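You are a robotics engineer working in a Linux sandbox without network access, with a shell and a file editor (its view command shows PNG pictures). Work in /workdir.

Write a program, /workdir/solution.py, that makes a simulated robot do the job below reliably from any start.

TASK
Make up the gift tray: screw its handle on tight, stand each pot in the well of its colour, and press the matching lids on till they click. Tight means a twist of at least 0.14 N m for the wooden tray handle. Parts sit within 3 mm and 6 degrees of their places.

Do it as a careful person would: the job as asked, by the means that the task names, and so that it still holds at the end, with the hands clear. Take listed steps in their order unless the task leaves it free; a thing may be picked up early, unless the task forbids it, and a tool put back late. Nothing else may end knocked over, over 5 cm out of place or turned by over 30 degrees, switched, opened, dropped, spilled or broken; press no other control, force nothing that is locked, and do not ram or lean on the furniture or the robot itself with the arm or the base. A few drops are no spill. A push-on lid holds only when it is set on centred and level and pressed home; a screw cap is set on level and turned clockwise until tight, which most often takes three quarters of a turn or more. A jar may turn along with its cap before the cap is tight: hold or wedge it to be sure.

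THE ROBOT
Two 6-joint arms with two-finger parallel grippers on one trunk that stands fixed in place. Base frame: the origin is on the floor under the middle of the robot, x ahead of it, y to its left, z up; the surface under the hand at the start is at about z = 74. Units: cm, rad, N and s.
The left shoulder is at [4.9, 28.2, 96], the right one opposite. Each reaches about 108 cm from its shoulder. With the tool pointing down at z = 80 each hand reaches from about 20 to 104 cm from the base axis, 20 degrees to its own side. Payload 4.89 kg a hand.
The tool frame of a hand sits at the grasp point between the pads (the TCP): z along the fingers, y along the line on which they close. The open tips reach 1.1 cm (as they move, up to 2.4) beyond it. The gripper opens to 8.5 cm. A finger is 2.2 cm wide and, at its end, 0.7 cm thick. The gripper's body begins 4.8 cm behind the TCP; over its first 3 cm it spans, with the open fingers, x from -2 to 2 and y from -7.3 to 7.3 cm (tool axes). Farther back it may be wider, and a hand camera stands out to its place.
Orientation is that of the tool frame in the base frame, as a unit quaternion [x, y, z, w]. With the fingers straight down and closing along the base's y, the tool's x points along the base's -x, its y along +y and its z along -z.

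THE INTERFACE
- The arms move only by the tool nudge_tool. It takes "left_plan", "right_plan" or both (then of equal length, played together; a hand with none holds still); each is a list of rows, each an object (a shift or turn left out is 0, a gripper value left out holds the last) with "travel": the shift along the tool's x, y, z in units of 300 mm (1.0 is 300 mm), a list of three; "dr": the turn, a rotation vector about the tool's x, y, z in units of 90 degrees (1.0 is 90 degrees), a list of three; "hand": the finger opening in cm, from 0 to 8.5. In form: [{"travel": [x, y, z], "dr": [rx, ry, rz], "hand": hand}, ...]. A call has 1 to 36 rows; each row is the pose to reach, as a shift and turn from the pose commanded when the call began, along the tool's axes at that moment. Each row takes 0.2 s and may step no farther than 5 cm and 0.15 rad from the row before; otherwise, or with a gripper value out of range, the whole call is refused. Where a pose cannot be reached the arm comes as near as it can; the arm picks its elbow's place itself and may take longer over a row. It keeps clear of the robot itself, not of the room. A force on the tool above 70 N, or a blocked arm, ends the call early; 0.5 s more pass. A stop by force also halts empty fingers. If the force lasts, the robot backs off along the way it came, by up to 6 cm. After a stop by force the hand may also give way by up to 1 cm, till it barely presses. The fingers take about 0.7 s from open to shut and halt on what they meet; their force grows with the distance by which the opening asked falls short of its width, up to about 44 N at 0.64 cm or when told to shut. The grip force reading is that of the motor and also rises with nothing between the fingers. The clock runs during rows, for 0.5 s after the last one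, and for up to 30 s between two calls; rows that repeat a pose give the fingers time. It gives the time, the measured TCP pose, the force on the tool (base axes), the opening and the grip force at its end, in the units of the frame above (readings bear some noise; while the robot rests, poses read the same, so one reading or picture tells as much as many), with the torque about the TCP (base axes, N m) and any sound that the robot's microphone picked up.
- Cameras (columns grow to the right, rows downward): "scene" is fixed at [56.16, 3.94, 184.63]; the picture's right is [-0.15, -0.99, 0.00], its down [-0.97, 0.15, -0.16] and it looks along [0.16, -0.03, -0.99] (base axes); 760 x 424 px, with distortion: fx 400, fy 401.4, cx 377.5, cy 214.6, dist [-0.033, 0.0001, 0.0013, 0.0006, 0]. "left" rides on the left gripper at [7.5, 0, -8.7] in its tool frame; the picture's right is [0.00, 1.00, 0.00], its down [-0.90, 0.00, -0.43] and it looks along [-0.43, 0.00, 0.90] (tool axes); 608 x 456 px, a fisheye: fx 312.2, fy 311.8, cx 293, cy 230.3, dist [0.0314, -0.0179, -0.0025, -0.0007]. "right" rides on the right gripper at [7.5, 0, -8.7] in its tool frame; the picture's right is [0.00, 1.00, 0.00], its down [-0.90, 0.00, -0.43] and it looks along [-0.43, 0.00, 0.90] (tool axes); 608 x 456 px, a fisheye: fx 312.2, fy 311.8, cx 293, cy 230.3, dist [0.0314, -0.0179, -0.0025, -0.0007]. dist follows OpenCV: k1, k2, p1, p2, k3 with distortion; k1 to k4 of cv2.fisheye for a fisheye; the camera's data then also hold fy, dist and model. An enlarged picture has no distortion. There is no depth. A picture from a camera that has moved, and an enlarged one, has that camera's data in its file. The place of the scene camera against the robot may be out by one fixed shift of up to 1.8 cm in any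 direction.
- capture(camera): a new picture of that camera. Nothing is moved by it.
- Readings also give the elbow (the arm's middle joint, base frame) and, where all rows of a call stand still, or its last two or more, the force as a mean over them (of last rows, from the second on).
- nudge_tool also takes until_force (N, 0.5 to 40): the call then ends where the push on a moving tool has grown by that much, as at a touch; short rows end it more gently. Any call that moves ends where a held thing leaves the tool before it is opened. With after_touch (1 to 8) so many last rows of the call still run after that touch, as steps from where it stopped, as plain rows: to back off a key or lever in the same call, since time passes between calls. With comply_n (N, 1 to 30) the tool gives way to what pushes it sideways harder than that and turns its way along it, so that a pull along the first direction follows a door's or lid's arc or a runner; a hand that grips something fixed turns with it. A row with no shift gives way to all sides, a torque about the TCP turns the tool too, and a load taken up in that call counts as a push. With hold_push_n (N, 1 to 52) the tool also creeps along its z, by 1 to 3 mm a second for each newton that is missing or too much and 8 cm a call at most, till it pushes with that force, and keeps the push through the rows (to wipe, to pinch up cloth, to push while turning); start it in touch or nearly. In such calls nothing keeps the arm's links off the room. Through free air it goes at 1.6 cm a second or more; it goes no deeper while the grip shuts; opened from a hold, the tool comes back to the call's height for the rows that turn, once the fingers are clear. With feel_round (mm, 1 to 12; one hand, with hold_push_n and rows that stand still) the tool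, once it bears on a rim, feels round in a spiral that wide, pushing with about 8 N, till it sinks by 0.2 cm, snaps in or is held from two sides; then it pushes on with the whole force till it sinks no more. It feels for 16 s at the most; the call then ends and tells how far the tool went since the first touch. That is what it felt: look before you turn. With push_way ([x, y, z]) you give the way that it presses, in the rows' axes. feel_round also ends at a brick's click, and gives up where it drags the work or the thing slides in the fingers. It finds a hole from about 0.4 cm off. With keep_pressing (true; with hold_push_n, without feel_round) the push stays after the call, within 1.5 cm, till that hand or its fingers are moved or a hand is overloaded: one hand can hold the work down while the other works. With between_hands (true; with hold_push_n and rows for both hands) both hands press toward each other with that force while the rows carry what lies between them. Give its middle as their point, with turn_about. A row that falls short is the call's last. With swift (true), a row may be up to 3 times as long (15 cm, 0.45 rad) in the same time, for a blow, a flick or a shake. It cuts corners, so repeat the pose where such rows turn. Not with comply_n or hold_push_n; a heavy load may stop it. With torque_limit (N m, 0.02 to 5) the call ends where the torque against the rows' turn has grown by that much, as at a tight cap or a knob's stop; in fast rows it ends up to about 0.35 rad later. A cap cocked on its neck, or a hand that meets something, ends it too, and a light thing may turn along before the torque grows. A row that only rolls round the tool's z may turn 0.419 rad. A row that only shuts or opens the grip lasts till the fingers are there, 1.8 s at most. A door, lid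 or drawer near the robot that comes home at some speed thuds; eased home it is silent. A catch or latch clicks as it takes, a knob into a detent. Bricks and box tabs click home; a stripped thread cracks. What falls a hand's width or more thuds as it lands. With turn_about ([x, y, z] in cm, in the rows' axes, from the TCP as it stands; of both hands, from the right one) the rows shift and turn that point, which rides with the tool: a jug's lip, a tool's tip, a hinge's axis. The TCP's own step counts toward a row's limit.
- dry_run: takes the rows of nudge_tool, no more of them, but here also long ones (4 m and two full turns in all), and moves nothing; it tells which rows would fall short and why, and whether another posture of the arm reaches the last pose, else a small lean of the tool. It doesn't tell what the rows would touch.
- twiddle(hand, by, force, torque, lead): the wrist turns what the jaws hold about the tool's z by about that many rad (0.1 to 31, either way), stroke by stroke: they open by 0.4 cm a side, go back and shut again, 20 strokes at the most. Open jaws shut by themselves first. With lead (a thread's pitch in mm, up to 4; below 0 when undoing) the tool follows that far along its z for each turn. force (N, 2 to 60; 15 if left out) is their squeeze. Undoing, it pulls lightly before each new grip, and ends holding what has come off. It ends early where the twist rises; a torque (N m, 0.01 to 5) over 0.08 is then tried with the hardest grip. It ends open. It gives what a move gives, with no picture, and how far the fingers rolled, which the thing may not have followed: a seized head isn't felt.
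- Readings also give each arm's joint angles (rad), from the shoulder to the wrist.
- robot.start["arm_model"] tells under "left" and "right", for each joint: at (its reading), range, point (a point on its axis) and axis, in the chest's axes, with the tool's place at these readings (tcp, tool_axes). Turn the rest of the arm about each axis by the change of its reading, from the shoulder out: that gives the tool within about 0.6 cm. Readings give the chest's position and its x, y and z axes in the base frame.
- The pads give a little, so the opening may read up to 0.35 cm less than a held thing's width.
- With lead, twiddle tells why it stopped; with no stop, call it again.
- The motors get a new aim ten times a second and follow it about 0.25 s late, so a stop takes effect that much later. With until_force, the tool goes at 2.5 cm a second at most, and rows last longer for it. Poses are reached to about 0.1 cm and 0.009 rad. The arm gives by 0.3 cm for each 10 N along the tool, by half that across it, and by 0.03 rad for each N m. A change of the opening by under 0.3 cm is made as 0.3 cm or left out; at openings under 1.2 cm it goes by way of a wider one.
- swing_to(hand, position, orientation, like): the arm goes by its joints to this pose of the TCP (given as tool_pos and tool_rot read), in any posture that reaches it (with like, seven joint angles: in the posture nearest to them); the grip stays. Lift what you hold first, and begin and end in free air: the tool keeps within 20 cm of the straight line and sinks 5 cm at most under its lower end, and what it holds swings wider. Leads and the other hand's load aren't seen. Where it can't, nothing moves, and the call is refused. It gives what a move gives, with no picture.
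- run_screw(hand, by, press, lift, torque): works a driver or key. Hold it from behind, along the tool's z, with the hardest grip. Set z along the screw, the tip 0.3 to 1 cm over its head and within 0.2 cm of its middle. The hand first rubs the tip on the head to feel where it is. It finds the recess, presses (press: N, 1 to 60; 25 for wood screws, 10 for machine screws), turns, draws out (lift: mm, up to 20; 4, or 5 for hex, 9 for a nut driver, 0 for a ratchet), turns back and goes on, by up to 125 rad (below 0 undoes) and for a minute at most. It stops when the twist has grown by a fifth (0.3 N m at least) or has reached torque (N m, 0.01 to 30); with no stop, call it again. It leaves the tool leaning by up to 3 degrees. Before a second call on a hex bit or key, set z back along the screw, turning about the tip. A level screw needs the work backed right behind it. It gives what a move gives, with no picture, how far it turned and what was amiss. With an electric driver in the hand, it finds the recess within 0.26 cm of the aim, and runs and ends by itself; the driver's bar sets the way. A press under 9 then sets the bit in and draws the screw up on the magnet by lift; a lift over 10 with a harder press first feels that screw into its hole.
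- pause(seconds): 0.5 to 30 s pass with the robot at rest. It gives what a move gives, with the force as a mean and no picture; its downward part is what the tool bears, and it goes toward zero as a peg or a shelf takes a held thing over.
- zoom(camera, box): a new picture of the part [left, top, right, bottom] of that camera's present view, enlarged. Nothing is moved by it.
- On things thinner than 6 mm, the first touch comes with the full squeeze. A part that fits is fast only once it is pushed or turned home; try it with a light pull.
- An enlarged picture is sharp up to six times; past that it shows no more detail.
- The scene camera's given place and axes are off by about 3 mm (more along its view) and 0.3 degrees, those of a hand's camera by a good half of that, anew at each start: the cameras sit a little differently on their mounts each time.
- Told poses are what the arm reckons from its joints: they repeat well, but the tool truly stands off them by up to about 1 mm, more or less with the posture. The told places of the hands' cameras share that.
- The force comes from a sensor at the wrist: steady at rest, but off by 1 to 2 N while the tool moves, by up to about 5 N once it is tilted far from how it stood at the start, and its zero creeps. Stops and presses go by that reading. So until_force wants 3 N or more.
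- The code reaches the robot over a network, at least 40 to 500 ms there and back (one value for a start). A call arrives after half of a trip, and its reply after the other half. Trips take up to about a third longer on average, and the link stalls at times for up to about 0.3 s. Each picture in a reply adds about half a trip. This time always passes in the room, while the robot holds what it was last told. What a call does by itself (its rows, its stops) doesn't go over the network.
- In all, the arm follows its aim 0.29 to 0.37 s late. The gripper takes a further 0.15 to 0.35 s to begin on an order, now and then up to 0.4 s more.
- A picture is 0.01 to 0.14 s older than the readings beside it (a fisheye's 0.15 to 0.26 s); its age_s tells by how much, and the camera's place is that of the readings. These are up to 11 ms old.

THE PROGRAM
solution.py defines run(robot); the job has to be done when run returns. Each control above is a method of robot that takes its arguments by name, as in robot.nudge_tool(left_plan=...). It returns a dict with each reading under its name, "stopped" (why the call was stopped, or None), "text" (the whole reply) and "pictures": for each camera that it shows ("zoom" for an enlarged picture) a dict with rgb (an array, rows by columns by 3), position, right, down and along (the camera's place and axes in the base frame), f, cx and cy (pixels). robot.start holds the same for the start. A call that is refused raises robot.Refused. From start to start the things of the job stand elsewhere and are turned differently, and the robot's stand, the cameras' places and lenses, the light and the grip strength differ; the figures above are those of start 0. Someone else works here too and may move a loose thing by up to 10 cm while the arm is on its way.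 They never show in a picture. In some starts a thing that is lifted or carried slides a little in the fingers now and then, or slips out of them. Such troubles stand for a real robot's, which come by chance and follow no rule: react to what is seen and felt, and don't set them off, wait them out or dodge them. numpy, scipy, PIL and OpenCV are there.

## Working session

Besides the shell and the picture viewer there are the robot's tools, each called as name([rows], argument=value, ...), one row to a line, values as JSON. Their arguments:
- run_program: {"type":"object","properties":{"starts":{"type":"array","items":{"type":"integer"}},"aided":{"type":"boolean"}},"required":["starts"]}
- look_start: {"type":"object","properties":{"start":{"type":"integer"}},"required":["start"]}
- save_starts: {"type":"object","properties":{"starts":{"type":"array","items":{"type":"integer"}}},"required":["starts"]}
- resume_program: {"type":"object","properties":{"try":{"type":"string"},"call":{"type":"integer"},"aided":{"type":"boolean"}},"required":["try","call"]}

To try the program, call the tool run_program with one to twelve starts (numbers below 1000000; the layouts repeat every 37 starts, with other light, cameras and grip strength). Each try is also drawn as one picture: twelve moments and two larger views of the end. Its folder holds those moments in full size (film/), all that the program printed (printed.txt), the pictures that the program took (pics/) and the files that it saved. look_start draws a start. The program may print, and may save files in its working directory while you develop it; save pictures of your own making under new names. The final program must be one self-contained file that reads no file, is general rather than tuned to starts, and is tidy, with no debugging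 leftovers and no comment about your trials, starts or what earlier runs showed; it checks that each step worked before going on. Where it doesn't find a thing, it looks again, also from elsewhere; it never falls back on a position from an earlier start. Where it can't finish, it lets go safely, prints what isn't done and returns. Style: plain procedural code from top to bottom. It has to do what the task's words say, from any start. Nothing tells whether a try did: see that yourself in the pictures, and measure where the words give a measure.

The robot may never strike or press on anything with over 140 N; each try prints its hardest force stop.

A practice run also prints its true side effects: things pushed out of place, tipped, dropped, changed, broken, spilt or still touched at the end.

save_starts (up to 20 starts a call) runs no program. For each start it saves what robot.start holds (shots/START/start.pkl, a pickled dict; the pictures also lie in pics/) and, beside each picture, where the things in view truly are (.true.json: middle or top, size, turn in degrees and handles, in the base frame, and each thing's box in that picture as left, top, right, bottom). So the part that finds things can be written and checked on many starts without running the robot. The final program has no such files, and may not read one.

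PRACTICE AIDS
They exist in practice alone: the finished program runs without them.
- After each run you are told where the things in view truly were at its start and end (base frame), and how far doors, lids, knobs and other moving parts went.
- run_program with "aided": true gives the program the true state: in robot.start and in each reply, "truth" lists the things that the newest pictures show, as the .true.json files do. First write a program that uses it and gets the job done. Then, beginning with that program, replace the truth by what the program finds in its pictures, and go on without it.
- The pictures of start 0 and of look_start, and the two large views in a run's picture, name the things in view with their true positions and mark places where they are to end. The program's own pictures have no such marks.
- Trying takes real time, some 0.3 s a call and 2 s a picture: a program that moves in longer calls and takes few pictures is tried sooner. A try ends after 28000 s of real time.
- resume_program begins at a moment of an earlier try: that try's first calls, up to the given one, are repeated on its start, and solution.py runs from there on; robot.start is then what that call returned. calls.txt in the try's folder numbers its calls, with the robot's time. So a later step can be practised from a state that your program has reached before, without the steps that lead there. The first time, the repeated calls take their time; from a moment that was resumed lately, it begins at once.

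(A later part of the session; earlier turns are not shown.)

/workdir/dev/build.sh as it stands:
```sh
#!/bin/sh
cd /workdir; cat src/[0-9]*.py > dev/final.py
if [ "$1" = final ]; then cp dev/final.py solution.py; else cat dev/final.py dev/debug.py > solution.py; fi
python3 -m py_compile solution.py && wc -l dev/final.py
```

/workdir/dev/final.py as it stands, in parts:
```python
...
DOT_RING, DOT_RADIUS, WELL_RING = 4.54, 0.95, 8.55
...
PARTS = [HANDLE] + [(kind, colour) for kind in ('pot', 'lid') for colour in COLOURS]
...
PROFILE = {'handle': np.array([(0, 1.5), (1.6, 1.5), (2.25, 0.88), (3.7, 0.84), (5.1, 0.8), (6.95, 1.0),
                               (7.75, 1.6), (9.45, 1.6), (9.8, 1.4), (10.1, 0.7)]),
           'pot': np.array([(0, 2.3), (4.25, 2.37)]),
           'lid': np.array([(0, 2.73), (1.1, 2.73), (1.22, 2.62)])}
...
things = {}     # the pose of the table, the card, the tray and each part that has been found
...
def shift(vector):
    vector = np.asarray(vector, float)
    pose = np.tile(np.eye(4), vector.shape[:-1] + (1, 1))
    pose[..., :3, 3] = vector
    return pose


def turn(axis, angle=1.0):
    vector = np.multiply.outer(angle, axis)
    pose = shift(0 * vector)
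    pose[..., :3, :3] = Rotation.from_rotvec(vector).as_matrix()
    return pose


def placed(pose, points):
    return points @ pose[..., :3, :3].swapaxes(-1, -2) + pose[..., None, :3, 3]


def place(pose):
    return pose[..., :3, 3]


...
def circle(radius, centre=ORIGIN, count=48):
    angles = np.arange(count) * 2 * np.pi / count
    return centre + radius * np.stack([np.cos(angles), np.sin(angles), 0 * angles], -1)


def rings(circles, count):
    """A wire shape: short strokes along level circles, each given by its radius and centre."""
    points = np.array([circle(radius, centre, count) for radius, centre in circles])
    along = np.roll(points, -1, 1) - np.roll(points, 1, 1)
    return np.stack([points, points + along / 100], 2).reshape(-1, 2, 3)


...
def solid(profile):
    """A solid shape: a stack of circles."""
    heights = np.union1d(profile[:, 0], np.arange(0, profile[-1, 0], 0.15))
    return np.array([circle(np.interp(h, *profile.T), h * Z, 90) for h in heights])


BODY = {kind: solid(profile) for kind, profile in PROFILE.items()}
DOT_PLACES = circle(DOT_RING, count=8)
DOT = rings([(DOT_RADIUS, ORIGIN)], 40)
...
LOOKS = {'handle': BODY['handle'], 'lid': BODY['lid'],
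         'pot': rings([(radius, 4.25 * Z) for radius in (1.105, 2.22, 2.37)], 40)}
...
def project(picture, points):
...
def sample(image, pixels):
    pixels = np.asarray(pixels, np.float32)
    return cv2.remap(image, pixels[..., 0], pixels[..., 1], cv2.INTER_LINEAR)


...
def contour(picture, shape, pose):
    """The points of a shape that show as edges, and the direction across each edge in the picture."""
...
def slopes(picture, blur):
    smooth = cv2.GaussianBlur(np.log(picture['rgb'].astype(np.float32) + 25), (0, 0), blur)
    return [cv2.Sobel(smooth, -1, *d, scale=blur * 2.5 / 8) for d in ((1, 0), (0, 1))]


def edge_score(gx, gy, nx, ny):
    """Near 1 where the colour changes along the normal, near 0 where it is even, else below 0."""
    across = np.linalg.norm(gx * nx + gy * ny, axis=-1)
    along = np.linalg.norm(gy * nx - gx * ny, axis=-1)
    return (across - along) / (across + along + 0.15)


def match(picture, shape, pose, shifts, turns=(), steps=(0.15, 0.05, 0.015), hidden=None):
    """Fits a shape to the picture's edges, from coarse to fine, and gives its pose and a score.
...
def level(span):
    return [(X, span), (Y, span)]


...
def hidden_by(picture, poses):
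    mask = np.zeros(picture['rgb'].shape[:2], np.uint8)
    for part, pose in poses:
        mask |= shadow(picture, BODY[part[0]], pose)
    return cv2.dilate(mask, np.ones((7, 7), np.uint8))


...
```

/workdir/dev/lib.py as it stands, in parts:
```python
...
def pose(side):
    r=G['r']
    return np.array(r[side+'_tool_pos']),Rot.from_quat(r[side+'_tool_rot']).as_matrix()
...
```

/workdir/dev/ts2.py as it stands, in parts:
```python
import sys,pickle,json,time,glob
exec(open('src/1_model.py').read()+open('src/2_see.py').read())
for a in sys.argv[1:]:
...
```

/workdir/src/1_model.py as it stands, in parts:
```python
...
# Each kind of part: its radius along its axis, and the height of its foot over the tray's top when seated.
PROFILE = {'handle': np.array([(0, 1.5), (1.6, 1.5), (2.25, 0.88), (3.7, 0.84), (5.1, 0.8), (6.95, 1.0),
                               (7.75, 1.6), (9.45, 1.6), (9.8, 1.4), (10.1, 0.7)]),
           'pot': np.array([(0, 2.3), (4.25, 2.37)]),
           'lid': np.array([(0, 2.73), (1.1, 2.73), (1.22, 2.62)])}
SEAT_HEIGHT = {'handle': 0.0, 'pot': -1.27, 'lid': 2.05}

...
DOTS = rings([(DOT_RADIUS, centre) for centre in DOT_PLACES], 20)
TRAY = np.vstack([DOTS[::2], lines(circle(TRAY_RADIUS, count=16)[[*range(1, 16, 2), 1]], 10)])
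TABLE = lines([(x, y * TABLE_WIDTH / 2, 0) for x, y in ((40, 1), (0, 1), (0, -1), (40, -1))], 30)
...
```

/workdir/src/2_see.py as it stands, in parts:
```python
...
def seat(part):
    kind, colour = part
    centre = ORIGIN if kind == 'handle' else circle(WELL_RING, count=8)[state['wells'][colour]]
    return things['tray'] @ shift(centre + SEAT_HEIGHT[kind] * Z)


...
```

View /workdir/tmp/a.png

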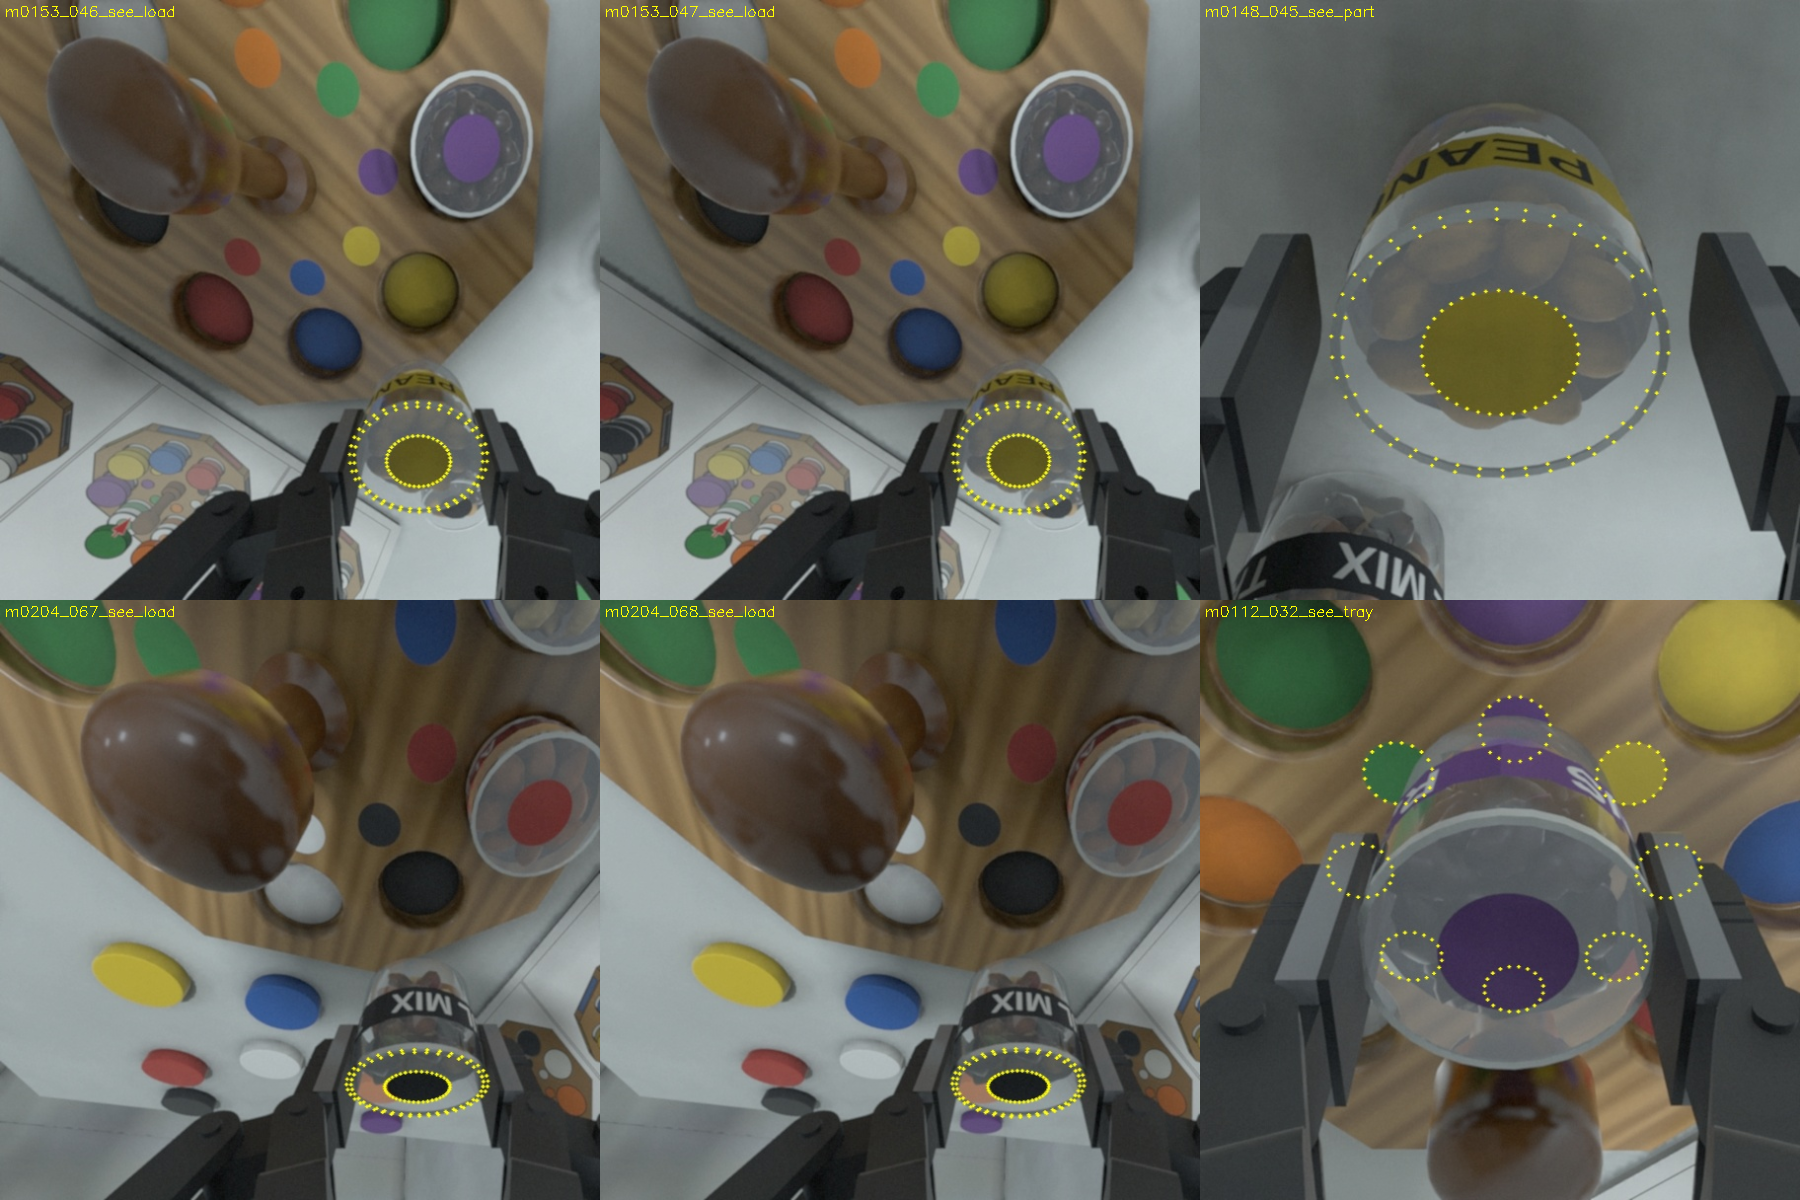

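```bash
cd /workdir && R=runs/014_start0; sed -n '/FIT_PART (.lid., .purple/,$p' $R/log.txt | grep -vE '^  #|PICK_UP|SET_DOWN|CHECK_SEAT|PRESS_HOME' | cut -c1-130 | sed 's/z\[0.0, 0.0, 1.0\]//' | head -75;  grep -E 'snap' $R/log.txt | cut -c1-140; tail -1 $R/log.txt
```

```text
FIT_PART ('lid', 'purple') real 813
  plan ('lid', 'purple') cost 2.1 right tilt -8
  match #425 see_part score 0.60 [96.92, -39.06, 74.0]  moved [-0.42, 0.39, 0.0] 0.0s
  match #428 see_part score 0.51 [96.99, -39.12, 74.0]  moved [0.06, -0.06, 0.0] 0.0s
  match #433 see_load score 0.56 [81.07, 7.59, 84.99] z[0.001, -0.003, 1.0] moved [-0.01, -0.02, -0.0] 0.0s
  match #433 see_load score 0.58 [81.08, 7.59, 84.96] z[-0.001, -0.004, 1.0] moved [0.0, -0.02, -0.03] 0.2s
  match #433 see_part score 0.71 [78.73, 6.71, 74.73]  moved [0.09, -0.04, 0.0] 0.0s
  match #439 check_seat score 0.54 [78.73, 6.69, 78.21]  moved [0.0, -0.01, 0.16] 0.0s
  match #439 check_seat score 0.43 [78.9, 6.75, 78.05]  moved [0.18, 0.04, 0.0] 0.0s
FIT_PART ('lid', 'yellow') real 849
  plan ('lid', 'yellow') cost 2.5 left tilt -8
  match #453 see_part score 0.58 [74.78, -18.31, 74.0]  moved [0.05, 0.15, 0.0] 0.0s
  match #456 see_part score 0.50 [74.83, -18.34, 74.0]  moved [0.05, -0.03, 0.0] 0.0s
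  match #460 see_load score 0.57 [87.18, 8.61, 84.94] z[-0.001, 0.004, 1.0] moved [-0.03, -0.01, -0.0] 0.0s
  match #460 see_load score 0.61 [87.12, 8.62, 85.0] z[-0.01, 0.006, 1.0] moved [-0.09, -0.01, 0.06] 0.2s
  match #460 see_part score 0.66 [84.68, 9.17, 74.73]  moved [-0.06, -0.17, 0.0] 0.0s
  match #467 check_seat score 0.63 [84.69, 9.17, 78.3]  moved [0.02, 0.0, 0.25] 0.0s
  match #467 check_seat score 0.39 [84.59, 9.08, 78.05]  moved [-0.09, -0.08, 0.0] 0.0s
FIT_PART ('lid', 'blue') real 893
  plan ('lid', 'blue') cost 3.7 right tilt -22
  match #480 see_part score 0.61 [84.23, -18.32, 74.0]  moved [-0.12, 0.13, 0.0] 0.0s
  match #483 see_part score 0.56 [84.28, -18.27, 74.0]  moved [0.05, 0.05, 0.0] 0.0s
  match #488 see_load score 0.57 [91.66, 7.17, 85.5] z[-0.005, -0.005, 1.0] moved [0.06, -0.01, 0.02] 0.0s
  match #488 see_load score 0.54 [91.84, 7.2, 85.36] z[-0.029, -0.011, 1.0] moved [0.25, 0.03, -0.11] 0.2s
  match #488 see_part score 0.64 [90.73, 6.76, 74.73]  moved [-0.1, -0.19, 0.0] 0.0s
  match #495 check_seat score 0.59 [90.74, 6.71, 78.16]  moved [0.01, -0.05, 0.11] 0.0s
  match #495 check_seat score 0.49 [90.83, 6.72, 78.05]  moved [0.1, -0.04, 0.0] 0.0s
FIT_PART ('lid', 'red') real 937
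  plan ('lid', 'red') cost 5.5 right tilt 30
  match #506 see_part score 0.61 [74.5, -31.76, 74.0]  moved [-0.05, 0.47, 0.0] 0.0s
  match #509 see_part score 0.65 [74.53, -31.79, 74.0]  moved [0.03, -0.03, 0.0] 0.0s
  match #514 see_load score 0.57 [87.88, 3.81, 88.02] z[0.001, 0.002, 1.0] moved [0.03, -0.03, 0.02] 0.0s
  match #514 see_load score 0.62 [87.78, 3.88, 87.98] z[0.199, -0.098, 0.975] moved [-0.07, 0.04, -0.01] 0.2s
  match #514 see_part score 0.70 [93.18, 0.94, 74.73]  moved [-0.25, -0.08, 0.0] 0.0s
TROUBLE #514 in set_down RuntimeError('there is no room to set down the red lid')
CLEAR_HANDS real 955
  match #517 see_load score 0.64 [58.72, 15.99, 81.02] z[-0.006, -0.004, 1.0] moved [0.04, 0.03, 0.01] 0.0s
  match #517 see_load score 0.66 [58.72, 15.99, 80.98] z[-0.022, 0.007, 1.0] moved [0.04, 0.03, -0.03] 0.3s
SURVEY real 971
VIEW #527 missing [] {'handle': [0.6, 0.34, 0.35, 0.35, 0.32, 0.32, 0.34], 'pot': [0.66, 0.6, 0.55, 0.54, 0.57, 0.54, 0.53, 0.46, 
FIT_PART ('lid', 'red') real 975
  plan ('lid', 'red') cost 3.6 left tilt -22
  match #531 see_part score 0.70 [63.74, 12.16, 74.0]  moved [0.2, 0.03, 0.0] 0.0s
  match #534 see_part score 0.60 [63.85, 12.11, 74.0]  moved [0.12, -0.05, 0.0] 0.0s
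  match #538 see_load score 0.53 [93.81, 0.27, 85.4] z[-0.003, -0.001, 1.0] moved [-0.06, -0.03, -0.01] 0.0s
  match #538 see_load score 0.55 [93.76, 0.33, 85.44] z[0.007, -0.009, 1.0] moved [-0.12, 0.02, 0.03] 0.2s
  match #538 see_part score 0.67 [93.23, 0.9, 74.73]  moved [0.08, 0.14, 0.0] 0.0s
  match #544 check_seat score 0.54 [93.23, 0.95, 78.18]  moved [0.01, 0.05, 0.12] 0.0s
  match #544 check_seat score 0.46 [93.33, 0.89, 78.05]  moved [0.1, -0.02, 0.0] 0.0s
FIT_PART ('lid', 'black') real 1011
  plan ('lid', 'black') cost 2.3 right tilt 22
  match #560 see_part score 0.66 [74.53, -39.93, 74.0]  moved [-0.1, 0.6, 0.0] 0.0s
  match #563 see_part score 0.69 [74.59, -39.93, 74.0]  moved [0.06, 0.0, 0.0] 0.0s
  match #568 see_load score 0.66 [89.71, -10.6, 82.82] z[0.006, -0.004, 1.0] moved [-0.01, 0.0, -0.0] 0.0s
  match #568 see_load score 0.64 [89.72, -10.57, 82.9] z[-0.022, -0.117, 0.993] moved [-0.01, 0.03, 0.08] 0.2s
  match #568 see_part score 0.68 [90.96, -5.19, 74.73]  moved [-0.08, -0.05, 0.0] 0.0s
  match #575 check_seat score 0.59 [90.97, -5.17, 77.99]  moved [0.02, 0.01, -0.06] 0.1s
  match #575 check_seat score 0.59 [90.98, -5.14, 78.05]  moved [0.02, 0.05, 0.0] 0.0s
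FIT_PART ('lid', 'white') real 1057
  plan ('lid', 'white') cost 1.6 right tilt -0
  match #586 see_part score 0.58 [83.43, -27.27, 74.0]  moved [-0.23, 0.35, 0.0] 0.0s
  match #589 see_part score 0.38 [83.54, -27.31, 74.0]  moved [0.12, -0.04, 0.0] 0.0s
  match #594 see_load score 0.42 [87.72, -5.76, 88.07] z[-0.004, 0.001, 1.0] moved [0.0, -0.06, 0.0] 0.0s
  match #594 see_load score 0.48 [87.74, -5.76, 88.04] z[-0.059, -0.038, 0.998] moved [0.02, -0.06, -0.03] 0.3s
  match #594 see_part score 0.80 [84.88, -7.8, 74.73]  moved [-0.02, 0.04, 0.0] 0.0s
  match #601 check_seat score 0.68 [84.9, -7.76, 78.26]  moved [0.02, 0.04, 0.21] 0.0s
  match #601 check_seat score 0.41 [85.04, -7.65, 78.05]  moved [0.16, 0.15, 0.0] 0.0s
FIT_PART ('lid', 'orange') real 1097
  plan ('lid', 'orange') cost 1.9 right tilt -8
  match #613 see_part score 0.61 [94.58, -29.81, 74.0]  moved [-0.33, 0.27, 0.0] 0.0s
  match #616 see_part score 0.58 [94.66, -29.8, 74.0]  moved [0.08, 0.0, 0.0] 0.0s
  match #621 see_load score 0.58 [81.26, -6.04, 84.99] z[-0.003, 0.001, 1.0] moved [-0.04, -0.01, -0.0] 0.0s
  match #621 see_load score 0.58 [81.27, -6.05, 84.96] z[-0.012, 0.004, 1.0] moved [-0.03, -0.02, -0.03] 0.3s
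  match #621 see_part score 0.74 [78.79, -5.42, 74.73]  moved [0.0, -0.05, 0.0] 0.0s
  match #628 check_seat score 0.58 [78.79, -5.4, 78.22]  moved [0.0, 0.01, 0.17] 0.0s
  #445 915.6 g/press_home/press right [79.07, 6.7, 81.52] F [-3.9, -0.2, 19.6] gap 0.0 33.7 snap  
  #473 970.7 g/press_home/press left [84.64, 9.06, 81.55] F [-4.9, 1.1, 19.9] gap 0.0 33.9 snap  
  #501 1020.4 g/press_home/press right [91.21, 6.71, 81.73] F [-1.9, 0.0, 19.4] gap 0.0 33.7 snap  
  #551 1111.7 g/press_home/press left [93.53, 0.75, 81.71] F [-3.3, 0.7, 30.2] gap 0.0 33.5 snap  
  #581 1167.7 g/press_home/press right [91.38, -5.27, 81.76] F [-2.8, -2.1, 19.2] gap 0.0 33.8 snap  
  #608 1212.2 g/press_home/press right [85.3, -7.68, 81.51] F [-4.3, -1.1, 29.4] gap 0.0 34.0 snap  
  #634 1254.9 g/press_home/press right [79.05, -5.43, 81.53] F [-3.0, -2.1, 20.8] gap 0.0 34.0 snap  
  #660 1298.4 g/press_home/press right [76.5, 0.64, 81.51] F [-4.7, -1.3, 30.0] gap 0.0 33.9 snap  
END real 1180 1309.8 {'scene': array([-0.94590648, -0.60311631,  0.        ]), 'left': array([ 0.        ,  0.        , -0.13288797]), 'right': array([-0.10349263,  0.06469923, -0.05172226])} {'scene': (array([0., 0., 0.]), array([0., 0., 0.])), 'left': (array([0.019, 0.057, 0.076]), array([-0.0008,  0.0004, -0.0005])), 'right': (array([-0.045,  0.158,  0.179]), array([ 0.0002,  0.0009, -0.0005]))}
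```

```bash
cd /workdir && python3 - <<'E'
s=open('src/2_see.py').read()
s=s.replace("""    smooth = cv2.GaussianBlur(np.log(picture['rgb'].astype(np.float32) + 25), (0, 0), blur)
    return [cv2.Sobel(smooth, -1, *d, scale=blur * 2.5 / 8) for d in ((1, 0), (0, 1))]
""","""    \"\"\"The change of each colour along the rows and the columns, as a share of the brightness round about.\"\"\"
    image = picture['rgb'].astype(np.float32)
    smooth, around = cv2.GaussianBlur(image, (0, 0), blur), cv2.blur(image, (int(blur * 12) | 1,) * 2) + 25
    return [cv2.Sobel(smooth, -1, *d, scale=blur * 2.5 / 8) / around for d in ((1, 0), (0, 1))]
""")
open('src/2_see.py','w').write(s)
E
dev/build.sh
cat > dev/ld.py <<'E'
import sys,pickle,glob,time
exec(open('/workdir/dev/final.py').read())
np.set_printoptions(suppress=True,precision=3,linewidth=170)
def load(f):
    d=pickle.load(open(f,'rb'));k='picture' if 'picture' in d else 'view'
    d[k]['rgb']=cv2.imdecode(d[k]['rgb'],1);return d
def files(run,pat): return sorted(glob.glob(f'/workdir/runs/{run}/{pat}.pk'))
def draw(pic,items,size=None):
    im=np.ascontiguousarray((255*(pic['rgb'][:,:,::-1]/255.)**.7).astype(np.uint8))
    for (sh,p),c in zip(items,[(0,255,255),(255,0,255),(255,255,0)]*9):
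        for u in project(pic,placed(p,contour(pic,sh,p)[0])): cv2.circle(im,tuple(np.round(np.clip(u,-999,9999)*8).astype(int).tolist()),7,c,-1,cv2.LINE_AA,3)
    return im
def montage(ims,cols,size,out='/workdir/tmp/a.png'):
    ims=[cv2.resize(i,None,fx=size/max(i.shape[:2]),fy=size/max(i.shape[:2]),interpolation=cv2.INTER_AREA) for i in ims]
    h=max(i.shape[0] for i in ims);w=max(i.shape[1] for i in ims)
    ims=[cv2.copyMakeBorder(i,0,h-i.shape[0],0,w-i.shape[1],0) for i in ims]
    while len(ims)%cols: ims.append(ims[0]*0)
    cv2.imwrite(out,np.vstack([np.hstack(ims[j:j+cols]) for j in range(0,len(ims),cols)]))
E
cat > dev/t5.py <<'E'
exec(open('/workdir/dev/ld.py').read())
run=sys.argv[1]
# calibration again
fs=files(run,'*sight_dots')
for k in (0,5):
    S=[]
    for f in fs[k:k+5]:
        d=load(f);pic=d['picture'];things.update(d['things'])
        dots=[match(pic,DOT,d['out']@shift(c),level(.4),steps=(.08,.02,.005)) for c in DOT_PLACES]
        S.append((pic,np.array([project(pic,place(p)) for p,_ in dots]),np.array([s>.35 for _,s in dots])))
    fit=least_squares(dot_errors,np.zeros(10),args=[S],loss='soft_l1',x_scale='jac')
    print((fit.x*[1,1,1,100,100,100,1,1,1,100]),len(fit.fun),np.median(abs(fit.fun)),np.std(fit.fun))
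    print('  sigma',np.sqrt(np.diag(np.linalg.inv(fit.jac.T@fit.jac)))*[1,1,1,100,100,100,1,1,1,100])
# wells: radial profile of edge score
acc={}
for f in fs:
    d=load(f);pic=d['picture']
for f in files(run,'*see_tray')[:16]:
    d=load(f);pic=d['picture'];T=d['out'];gx,gy=slopes(pic,1.2)
    for z in (0,-.15,-1.2,-1.3,-1.4):
        for r in np.arange(1.9,2.8,.04):
            sh=rings([(r,c+z*Z) for c in circle(WELL_RING,count=8)],40)
            p,n=contour(pic,sh,T);u=project(pic,placed(T,p))[None]
            ok=(u[0]>3).all(1)&(u[0]<np.array(pic['rgb'].shape[1::-1])-3).all(1)
            if ok.sum()>20: acc.setdefault((z,round(r,2)),[]).extend(edge_score(sample(gx,u),sample(gy,u),n[:,:1],n[:,1:])[0][ok])
for z in (0,-.15,-1.2,-1.3,-1.4): print(z,' '.join('%.2f:%.2f'%(r,np.mean(v)) for (zz,r),v in acc.items() if zz==z))
E
python3 dev/t5.py 014_start0; grep -E 'set_down/lower|pick_up/lower|home/lower' runs/014_start0/log.txt | awk '{print $1,$3,$4,$7,$10,$11,$13,$14,$15,$18}' | sed 's/\/lower\/follow//' | column -c 200
```

```text
1011 dev/final.py
[ 0.016  0.06   0.076 -0.076  0.047 -0.038 -0.947 -0.603  0.135  0.147] 86 0.3605897419575229 0.6369825236557757
  sigma [0.058 0.054 0.021 0.235 0.265 0.289 0.005 0.004 0.018 0.306]
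[-0.043  0.156  0.18   0.014  0.074 -0.045  0.103 -0.065  0.053 -0.309] 86 0.776775302971024 1.1005712113895947
  sigma [0.072 0.07  0.027 0.29  0.325 0.332 0.006 0.005 0.023 0.348]
0 1.90:0.13 1.94:0.15 1.98:0.16 2.02:0.18 2.06:0.19 2.10:0.21 2.14:0.23 2.18:0.25 2.22:0.26 2.26:0.28 2.30:0.28 2.34:0.30 2.38:0.31 2.42:0.31 2.46:0.30 2.50:0.27 2.54:0.24 2.58:0.20 2.62:0.15 2.66:0.09 2.70:0.06 2.74:0.04 2.78:0.03
-0.15 1.90:0.13 1.94:0.13 1.98:0.14 2.02:0.15 2.06:0.16 2.10:0.19 2.14:0.22 2.18:0.26 2.22:0.30 2.26:0.35 2.30:0.38 2.34:0.39 2.38:0.37 2.42:0.33 2.46:0.29 2.50:0.25 2.54:0.20 2.58:0.17 2.62:0.14 2.66:0.11 2.70:0.08 2.74:0.06 2.78:0.05
-1.2 1.90:0.19 1.94:0.21 1.98:0.23 2.02:0.26 2.06:0.28 2.10:0.27 2.14:0.24 2.18:0.21 2.22:0.17 2.26:0.17 2.30:0.18 2.34:0.17 2.38:0.15 2.42:0.13 2.46:0.12 2.50:0.12 2.54:0.11 2.58:0.11 2.62:0.11 2.66:0.10 2.70:0.09 2.74:0.09 2.78:0.08
-1.3 1.90:0.15 1.94:0.16 1.98:0.19 2.02:0.23 2.06:0.26 2.10:0.27 2.14:0.26 2.18:0.22 2.22:0.19 2.26:0.16 2.30:0.16 2.34:0.16 2.38:0.16 2.42:0.15 2.46:0.13 2.50:0.12 2.54:0.11 2.58:0.11 2.62:0.10 2.66:0.10 2.70:0.09 2.74:0.08 2.78:0.08
-1.4 1.90:0.13 1.94:0.13 1.98:0.15 2.02:0.18 2.06:0.21 2.10:0.24 2.14:0.24 2.18:0.23 2.22:0.21 2.26:0.19 2.30:0.17 2.34:0.16 2.38:0.15 2.42:0.14 2.46:0.14 2.50:0.13 2.54:0.12 2.58:0.11 2.62:0.10 2.66:0.09 2.70:0.09 2.74:0.08 2.78:0.08bash: column: command not found
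```

```bash
cd /workdir && cat > dev/t6.py <<'E'
exec(open('/workdir/dev/ld.py').read())
run=sys.argv[1]
last=None;seen=set()
for f in files(run,'*see_load'):
    d=load(f);pic=d['picture'];(side,(part,held)),=d['loads'].items()
    if last==(part,side): continue
    last=(part,side);hand=d['tools'][side];x,y,z=hand[:3,:3].T;pose=hand@held
    shape=LOOKS[part[0]]
    yy=pose[:3,:3].T@y;xx=np.cross(yy,Z);xx/=np.linalg.norm(xx)
    ray=placed(pose,shape).mean((0,1))-place(pic['pose']);ray/=np.linalg.norm(ray);up=np.cross(ray,y)
    res=[]
    if part[0]=='pot':
        for sx in np.arange(.97,1.06,.01):
            for sy in np.arange(.91,1.01,.01):
                M=np.eye(3)+(sx-1)*np.outer(xx,xx)+(sy-1)*np.outer(yy,yy)
                p,s=match(pic,shape@M,pose,[(up,.1),(y,.1)],steps=(.03,.01));res.append((s,sx,sy,(place(p)-place(pose))@up,(place(p)-place(pose))@y))
        print(f[-22:-13],part,side,np.array(max(res)))
    else:
        p,s=match(pic,shape,pose,[(up,.1),(y,.1)],steps=(.03,.01))
        q,t=match(pic,shape,pose,[(up,.1),(y,.1),(ray,.6)],steps=(.05,.015))
        print(f[-22:-13],part,side,'%.2f'%s,(place(p)-place(pose))@np.array([up,y]).T,'%.2f'%t,(place(q)-place(pose))@np.array([up,y,ray]).T)
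print('depth bias at rest')
for f in files(run,'*see_part'):
    d=load(f);pic=d['picture'];pose=d['out']
    part=min([p for p in PARTS if p in d['things']],key=lambda p:np.linalg.norm(place(d['things'][p])-place(d['pose'])))
    if d['loads']:continue
    shape=LOOKS[part[0]];ray=placed(pose,shape).mean((0,1))-place(pic['pose']);dist=np.linalg.norm(ray);ray/=dist
    q,t=match(pic,shape,pose,level(.05)+[(ray,.6)],steps=(.05,.015))
    print(part[0],'%.0f: %.2f %+.2f;'%(dist,t,place(q)[2]-place(pose)[2]),end=' ')
E
python3 dev/t6.py 014_start0; echo;  grep -E 'set_down/lower|home/lower' runs/014_start0/log.txt | awk '{printf "%s %s %s %s; ", $1,substr($3,1,5),$7,$11}'
```

```text
/m0052_01 ('handle', 'wooden') left 0.55 [-0.04 -0.04] 0.64 [ 0.035 -0.049  0.32 ]
/m0112_03 ('pot', 'purple') left [ 0.561  1.01   0.97   0.05  -0.04 ]
/m0153_04 ('pot', 'yellow') left [0.514 1.01  0.96  0.01  0.04 ]
/m0170_05 ('pot', 'blue') left [ 0.488  0.99   0.97  -0.02   0.04 ]
/m0187_06 ('pot', 'red') left [ 0.482  1.     0.95   0.03  -0.04 ]
/m0204_06 ('pot', 'black') left [ 0.571  0.97   0.94   0.06  -0.07 ]
/m0265_08 ('pot', 'black') right [ 0.531  1.01   0.96  -0.04   0.03 ]
/m0299_10 ('pot', 'white') right [ 0.632  1.01   0.96  -0.01  -0.02 ]
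/m0374_13 ('pot', 'orange') left [0.5  1.   0.97 0.01 0.01]
/m0411_15 ('pot', 'green') left [ 0.55  1.    0.97  0.01 -0.04]
/m0433_15 ('lid', 'purple') right 0.58 [-0.01  0.  ] 0.55 [-0.015 -0.015 -0.   ]
/m0460_16 ('lid', 'yellow') left 0.54 [-0.01 -0.03] 0.58 [-0.015 -0.015 -0.12 ]
/m0488_17 ('lid', 'blue') right 0.56 [ 0.06 -0.02] 0.55 [ 0.05 -0.05  0.05]
/m0514_17 ('lid', 'red') right 0.56 [-0.03 -0.  ] 0.56 [-0.035  0.     0.035]
/m0538_18 ('lid', 'red') left 0.53 [-0.03 -0.07] 0.53 [-0.035 -0.05  -0.05 ]
/m0568_19 ('lid', 'black') right 0.66 [-0.01 -0.01] 0.65 [ 0.015 -0.015  0.065]
/m0594_19 ('lid', 'white') right 0.40 [-0.03 -0.05] 0.48 [-0.03  -0.051 -0.18 ]
/m0621_20 ('lid', 'orange') right 0.56 [-0.02 -0.02] 0.59 [-0.035 -0.02  -0.065]
/m0646_21 ('lid', 'green') right 0.62 [-0.07 -0.03] 0.64 [-0.065 -0.035 -0.035]
depth bias at rest
handle 19: 0.62 -0.38; handle 13: 0.59 -0.22; pot 16: 0.60 +0.09; pot 12: 0.53 +0.10; pot 15: 0.43 +0.10; pot 11: 0.52 +0.03; pot 15: 0.57 +0.09; pot 12: 0.60 +0.10; pot 15: 0.60 +0.06; pot 12: 0.64 +0.11; pot 15: 0.59 +0.07; pot 12: 0.58 +0.06; pot 16: 0.49 +0.03; pot 11: 0.56 +0.09; pot 16: 0.70 +0.08; pot 11: 0.66 +0.08; pot 15: 0.57 +0.03; pot 11: 0.47 +0.08; pot 16: 0.54 +0.12; pot 11: 0.47 +0.10; pot 15: 0.46 +0.07; pot 12: 0.58 +0.08; lid 18: 0.59 +0.01; lid 13: 0.58 +0.08; lid 18: 0.58 +0.06; lid 13: 0.58 +0.14; lid 18: 0.61 +0.04; lid 13: 0.59 +0.06; lid 20: 0.65 -0.16; lid 13: 0.68 -0.08; lid 18: 0.70 +0.01; lid 13: 0.68 +0.10; lid 19: 0.69 -0.11; lid 13: 0.70 -0.05; lid 19: 0.57 +0.04; lid 13: 0.49 +0.11; lid 18: 0.60 +0.03; lid 13: 0.61 +0.07; lid 20: 0.61 -0.12; lid 13: 0.56 -0.03; 
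#54 set_d 86.86] 0.2]; #60 set_d 86.84] -0.1]; #66 set_d 86.83] 0.4]; #72 set_d 85.85] -0.4]; #114 set_d 80.05] 0.9]; #122 set_d 79.97] -0.3]; #130 set_d 80.31] 1.6]; #138 set_d 79.18] 0.8]; #155 set_d 79.03] 1.5]; #172 set_d 79.09] 0.9]; #189 set_d 79.04] 1.3]; #207 set_d 80.28] 1.4]; #214 set_d 80.29] 1.1]; #220 set_d 80.3] 1.0]; #226 set_d 80.27] 1.7]; #231 set_d 80.27] 1.3]; #236 set_d 80.3] 1.2]; #243 set_d 78.33] 1.4]; #268 set_d 80.01] 1.0]; #273 set_d 79.99] 1.4]; #279 set_d 80.07] 1.0]; #284 set_d 79.59] -0.9]; #302 set_d 80.0] 0.6]; #307 set_d 79.98] 0.6]; #312 set_d 80.02] 1.7]; #317 set_d 79.83] 1.7]; #323 set_d 79.99] 1.5]; #328 set_d 80.01] 0.7]; #333 set_d 78.42] -0.4]; #356 set_d 79.02] 1.3]; #376 set_d 80.21] 1.4]; #381 set_d 80.17] 1.6]; #387 set_d 80.21] 1.7]; #394 set_d 79.8] 0.6]; #415 set_d 79.05] 2.1]; #435 set_d 80.48] 1.6]; #443 press 81.72] 1.0]; #463 set_d 80.55] 2.0]; #471 press 81.68] 2.8]; #491 set_d 80.62] 2.3]; #499 press 81.92] 2.2]; #519 set_d 76.5] 1.7]; #540 set_d 80.69] 1.3]; #548 press 81.94] 2.1]; #571 set_d 80.68] 2.0]; #579 press 81.91] 2.2]; #596 set_d 80.48] 0.9]; #605 press 81.71] 1.0]; #623 set_d 80.5] 2.7]; #632 press 81.72] 2.0]; #648 set_d 80.63] 1.3]; #657 press 81.73] 1.1]; 
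```

```bash
cd /workdir && cat > dev/t7.py <<'E'
exec(open('/workdir/dev/ld.py').read())
run='014_start0'
ims=[]
for f in files(run,'m004[47]*see_part')+files(run,'m0052*see_load')[:1]+files(run,'m0076*')[:1]+files(run,'m0153*see_tray')+files(run,'m0204*see_tray'):
    d=load(f);pic=d['picture'];p=d['out']
    if 'see_part' in f: p=match(pic,BODY['handle'],p,level(.2),[(Z,.03)])[0]
    ims.append(draw(pic,[(BODY['handle'],p)]))
montage(ims,3,620)
E
python3 dev/t7.py
```

```text
(no output)
```

View /workdir/tmp/a.png

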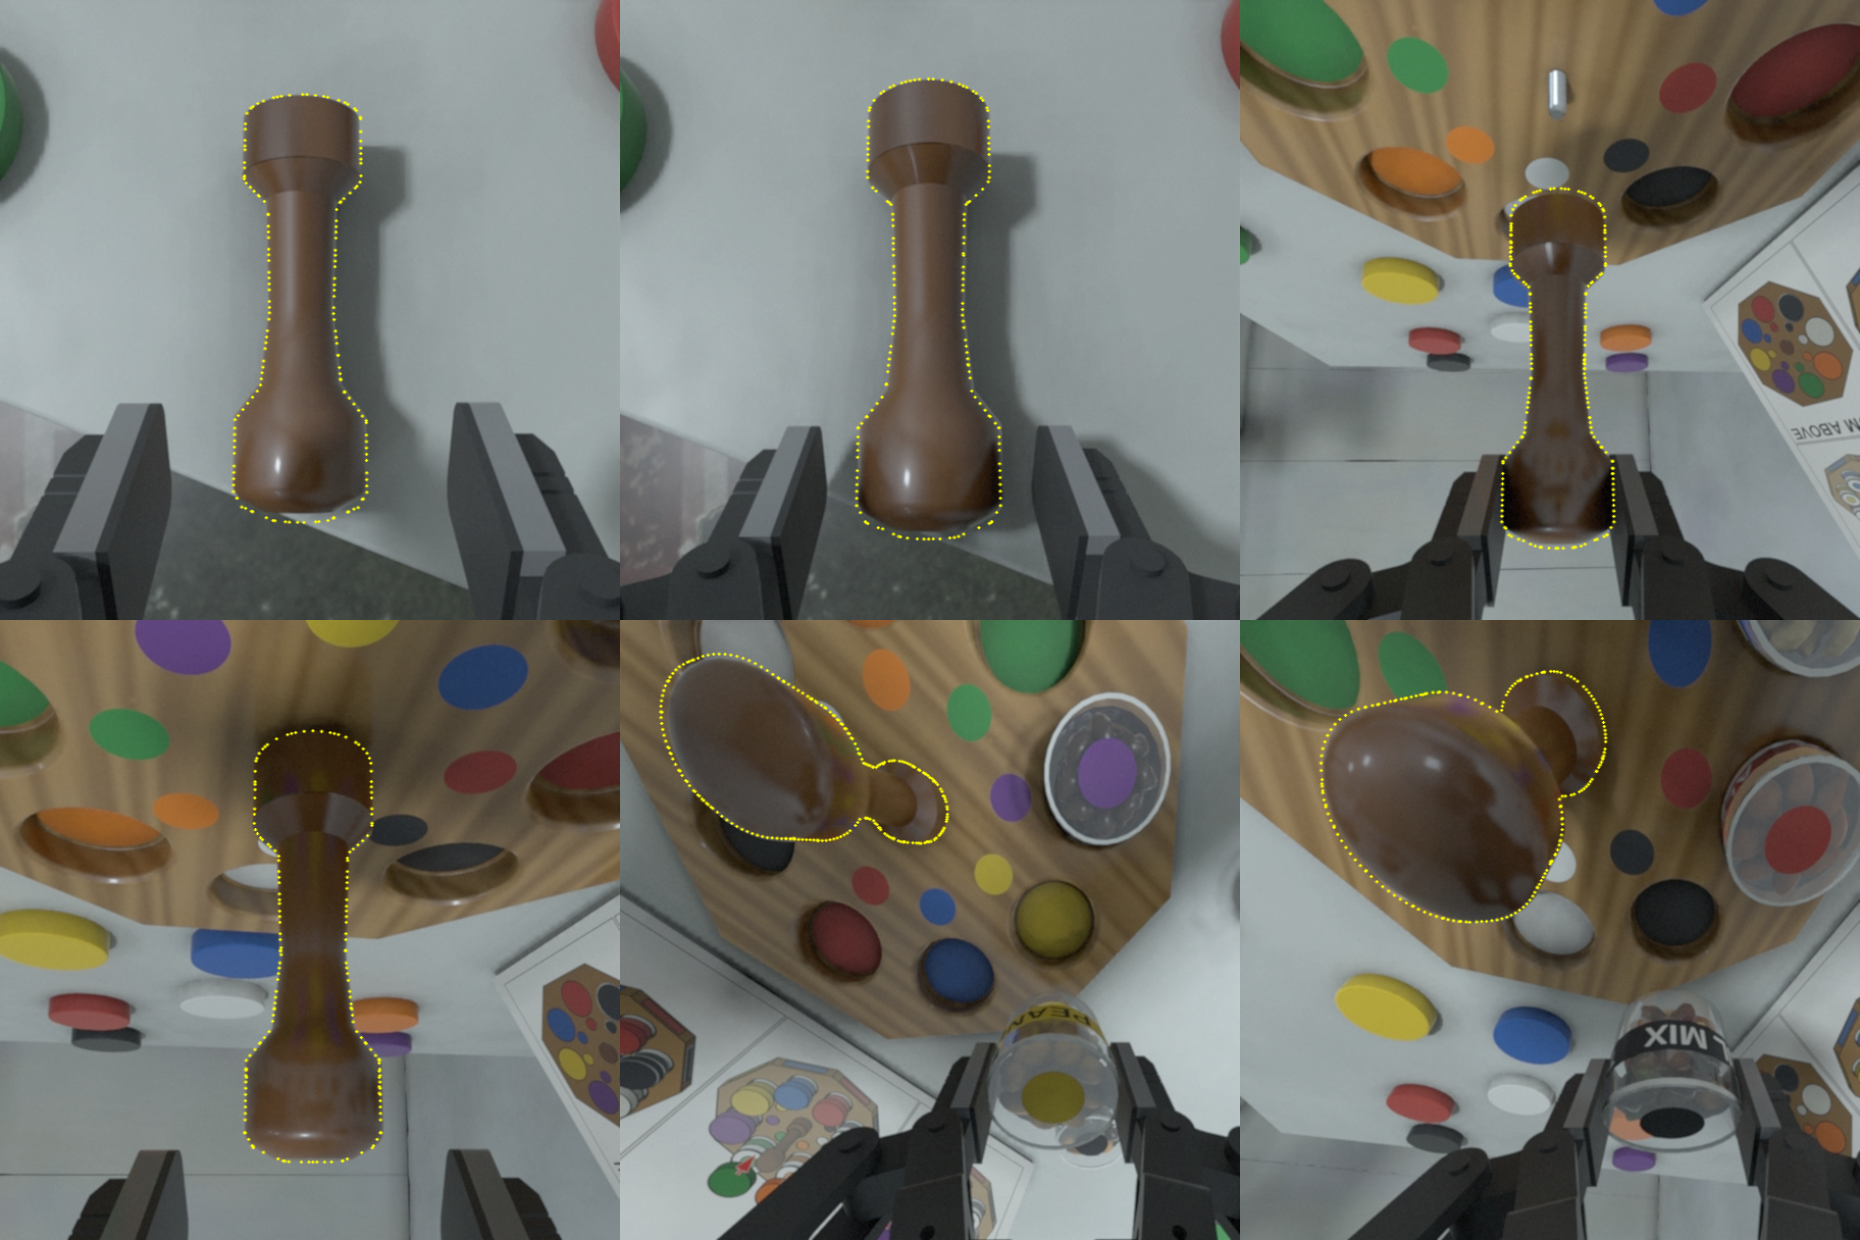

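```bash
cd /workdir && cat > dev/t8.py <<'E'
exec(open('/workdir/dev/ld.py').read())
run='014_start0'
def edgepts(pic,sh,pose,reach):
    p,n=contour(pic,sh,pose);u=project(pic,placed(pose,p));gx,gy=slopes(pic,1.2)
    o=np.arange(-reach,reach+.1,.25);q=u[:,None]+o[None,:,None]*n[:,None]
    g=np.linalg.norm(sample(gx,q)*n[:,None,:1]+sample(gy,q)*n[:,None,1:],axis=-1)
    k=g.argmax(1);ok=(g.max(1)>.08)&(k>0)&(k<len(o)-1)
    return q[np.arange(len(k)),k][ok]
def dist(pic,prof,pose,pts):
    # signed distance (cm) of the view rays to the solid of revolution
    rays=np.c_[(pts-[pic['cx'],pic['cy']])/pic['f'],np.ones(len(pts))]@pic['pose'][:3,:3].T;rays/=np.linalg.norm(rays,axis=1)[:,None]
    inv=np.linalg.inv(pose);c=placed(inv,place(pic['pose']))[0];r=rays@inv[:3,:3].T
    t=np.linalg.norm(c)+np.arange(-11,7,.02)
    P=c+t[None,:,None]*r[:,None];q=np.stack([P[...,2],np.hypot(P[...,0],P[...,1])],-1)
    poly=np.vstack([[prof[0,0],0],prof,[prof[-1,0],0]]);d=np.full(q.shape[:2],9.)
    for a,b in zip(poly,poly[1:]):
        s=np.clip((q-a)@(b-a)/((b-a)@(b-a)),0,1);d=np.minimum(d,np.linalg.norm(q-a-s[...,None]*(b-a),axis=-1))
    inside=(q[...,0]>prof[0,0])&(q[...,0]<prof[-1,0])&(q[...,1]<np.interp(q[...,0],*prof.T))
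    return np.where(inside,-d,d).min(1)
D=[load(f) for f in files(run,'m004[47]*see_part')+files(run,'m0052*see_load')[:1]+files(run,'m0076*')[:1]+files(run,'m0153*see_tray')+files(run,'m0204*see_tray')]
base=[D[0]['out'],D[1]['out'],D[2]['out'],shift(.2*Z)@D[3]['things']['tray'],D[4]['out'],D[5]['out']]
prof0=PROFILE['handle'].copy();prof0[-3:,0]-=.2
def unpack(x):
    prof=prof0+np.r_[0,x[:19]].reshape(-1,2);e=x[19:]
    poses=[shift([e[0],e[1],0])@base[0]@turn(X,e[2]),shift([e[3],e[4],0])@base[1]@turn(X,e[5]),shift([e[6],e[7],e[8]])@base[2],shift([e[9],e[10],e[11]])@base[3],shift([e[12],e[13],0])@base[4],shift([e[14],e[15],0])@base[5]]
    return prof,poses
x=np.zeros(35)
for reach in (8,4):
    prof,poses=unpack(x);pts=[edgepts(d['picture'],solid(prof),p,reach)[::2] for d,p in zip(D,poses)]
    def res(x):
        prof,poses=unpack(x)
        return np.concatenate([dist(d['picture'],prof,p,q)/.015 for d,p,q in zip(D,poses,pts)]+[x[:19]/.15,x[19:]/.1])
    s=least_squares(res,x,loss='cauchy',max_nfev=8,diff_step=None,x_scale=.1);x=s.x
    print(unpack(x)[0].round(2).tolist(),x[19:],np.median(abs(s.fun)))
E
time python3 dev/t8.py
```

```text
[[0.0, 1.47], [1.61, 1.52], [2.23, 0.87], [3.7, 0.83], [5.1, 0.78], [6.91, 0.97], [7.73, 1.61], [9.33, 1.59], [9.64, 1.49], [9.96, 0.76]] [ 0.069  0.02  -0.004 -0.006 -0.005  0.007 -0.001 -0.125  0.04  -0.009 -0.034  0.165  0.01   0.038  0.036  0.012] 0.8158322458030366
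[[0.0, 1.48], [1.6, 1.52], [2.18, 0.88], [3.7, 0.82], [5.15, 0.78], [6.91, 0.99], [7.72, 1.6], [9.41, 1.6], [9.58, 1.53], [9.89, 0.87]] [ 0.012 -0.009  0.    -0.009 -0.001  0.005 -0.001 -0.141  0.051 -0.012 -0.013  0.177  0.029  0.047  0.044  0.019] 0.5973861387237581
real	1m34.814s
user	1m35.649s
sys	0m0.671s
```

```bash
cd /workdir && python3 - <<'E'
import re
s=open('src/1_model.py').read()
a=s.index("PROFILE = {");b=s.index("           'pot': np.array")
s=s[:a]+"""PROFILE = {'handle': np.array([(0, 1.5), (1.6, 1.5), (2.2, 0.88), (3.7, 0.82), (5.15, 0.78), (6.9, 0.98),
                               (7.72, 1.6), (9.4, 1.6), (9.6, 1.5), (9.9, 0.85)]),
"""+s[b:]
s=s.replace("'lid': 2.05}","'lid': 2.12}")
s=s.replace("TRAY = np.vstack","WELL_PLACES = circle(WELL_RING, count=8)\nTRAY_NEAR = np.vstack([DOTS, rings([(2.34, centre - 0.15 * Z) for centre in WELL_PLACES], 24)])\nTRAY = np.vstack")
open('src/1_model.py','w').write(s)
s=open('src/2_see.py').read()
s=s.replace("circle(WELL_RING, count=8)[state","WELL_PLACES[state")
open('src/2_see.py','w').write(s)
E
dev/build.sh; cat > dev/t9.py <<'E'
exec(open('/workdir/dev/ld.py').read())
rng=np.random.default_rng(0)
acc=[]
for f in files(sys.argv[1],'*see_tray')[::3]:
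    d=load(f);pic=d['picture'];T=d['out']
    hid=hidden_by(pic,[(p,d['things'][p]) for p in d['seated']]+[(p,d['tools'][s]@h) for s,(p,h) in d['loads'].items()])
    a,sa=match(pic,DOTS,T,level(.5),[(Z,.05)],hidden=hid);b,sb=match(pic,TRAY_NEAR,T,level(.5),[(Z,.05)],hidden=hid)
    best=max((match(pic,rings([(r,c*q-0.15*Z) for c in circle(1,count=8)],24),a,level(.0),steps=(.01,),hidden=hid)[1],q,r) for q in np.arange(8.4,8.7,.03) for r in (2.3,2.34,2.38))
    w=[match(pic,TRAY_NEAR,turn(Z,0)@shift([*(rng.uniform(3,9)*circle(1)[rng.integers(48)][:2]),0])@T@turn(Z,rng.uniform(-.3,.3)),level(.9),[(Z,.08)],hidden=hid)[1] for _ in range(4)]
    print(f[-22:-16],'%.2f %.2f'%(sa,sb),(place(b)-place(a))[:2],np.array(best),'wrong %.2f'%max(w))
E
python3 dev/t9.py 014_start0
```

```text
1013 dev/final.py
/m0052 0.66 0.61 [0.    0.015] [0.593 8.46  2.3  ] wrong 0.11
/m0069 0.67 0.62 [0.    0.015] [0.573 8.49  2.3  ] wrong 0.10
/m0118 0.54 0.49 [-0.015  0.015] [0.428 8.58  2.34 ] wrong 0.12
/m0153 0.59 0.60 [0.    0.015] [0.608 8.55  2.34 ] wrong 0.12
/m0204 0.56 0.56 [0. 0.] [0.575 8.58  2.34 ] wrong 0.20
/m0224 0.58 0.57 [0.    0.015] [0.552 8.55  2.34 ] wrong 0.12
/m0265 0.59 0.57 [ 0.015 -0.015] [0.54 8.46 2.38] wrong 0.13
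/m0282 0.58 0.56 [0. 0.] [0.533 8.52  2.38 ] wrong 0.13
/m0310 0.60 0.55 [ 0.    -0.015] [0.527 8.4   2.38 ] wrong 0.13
/m0326 0.59 0.54 [0. 0.] [0.511 8.4   2.38 ] wrong 0.17
/m0379 0.52 0.51 [0.    0.015] [0.503 8.49  2.38 ] wrong 0.15
/m0411 0.54 0.54 [-0.015  0.   ] [0.577 8.64  2.34 ] wrong 0.10
```

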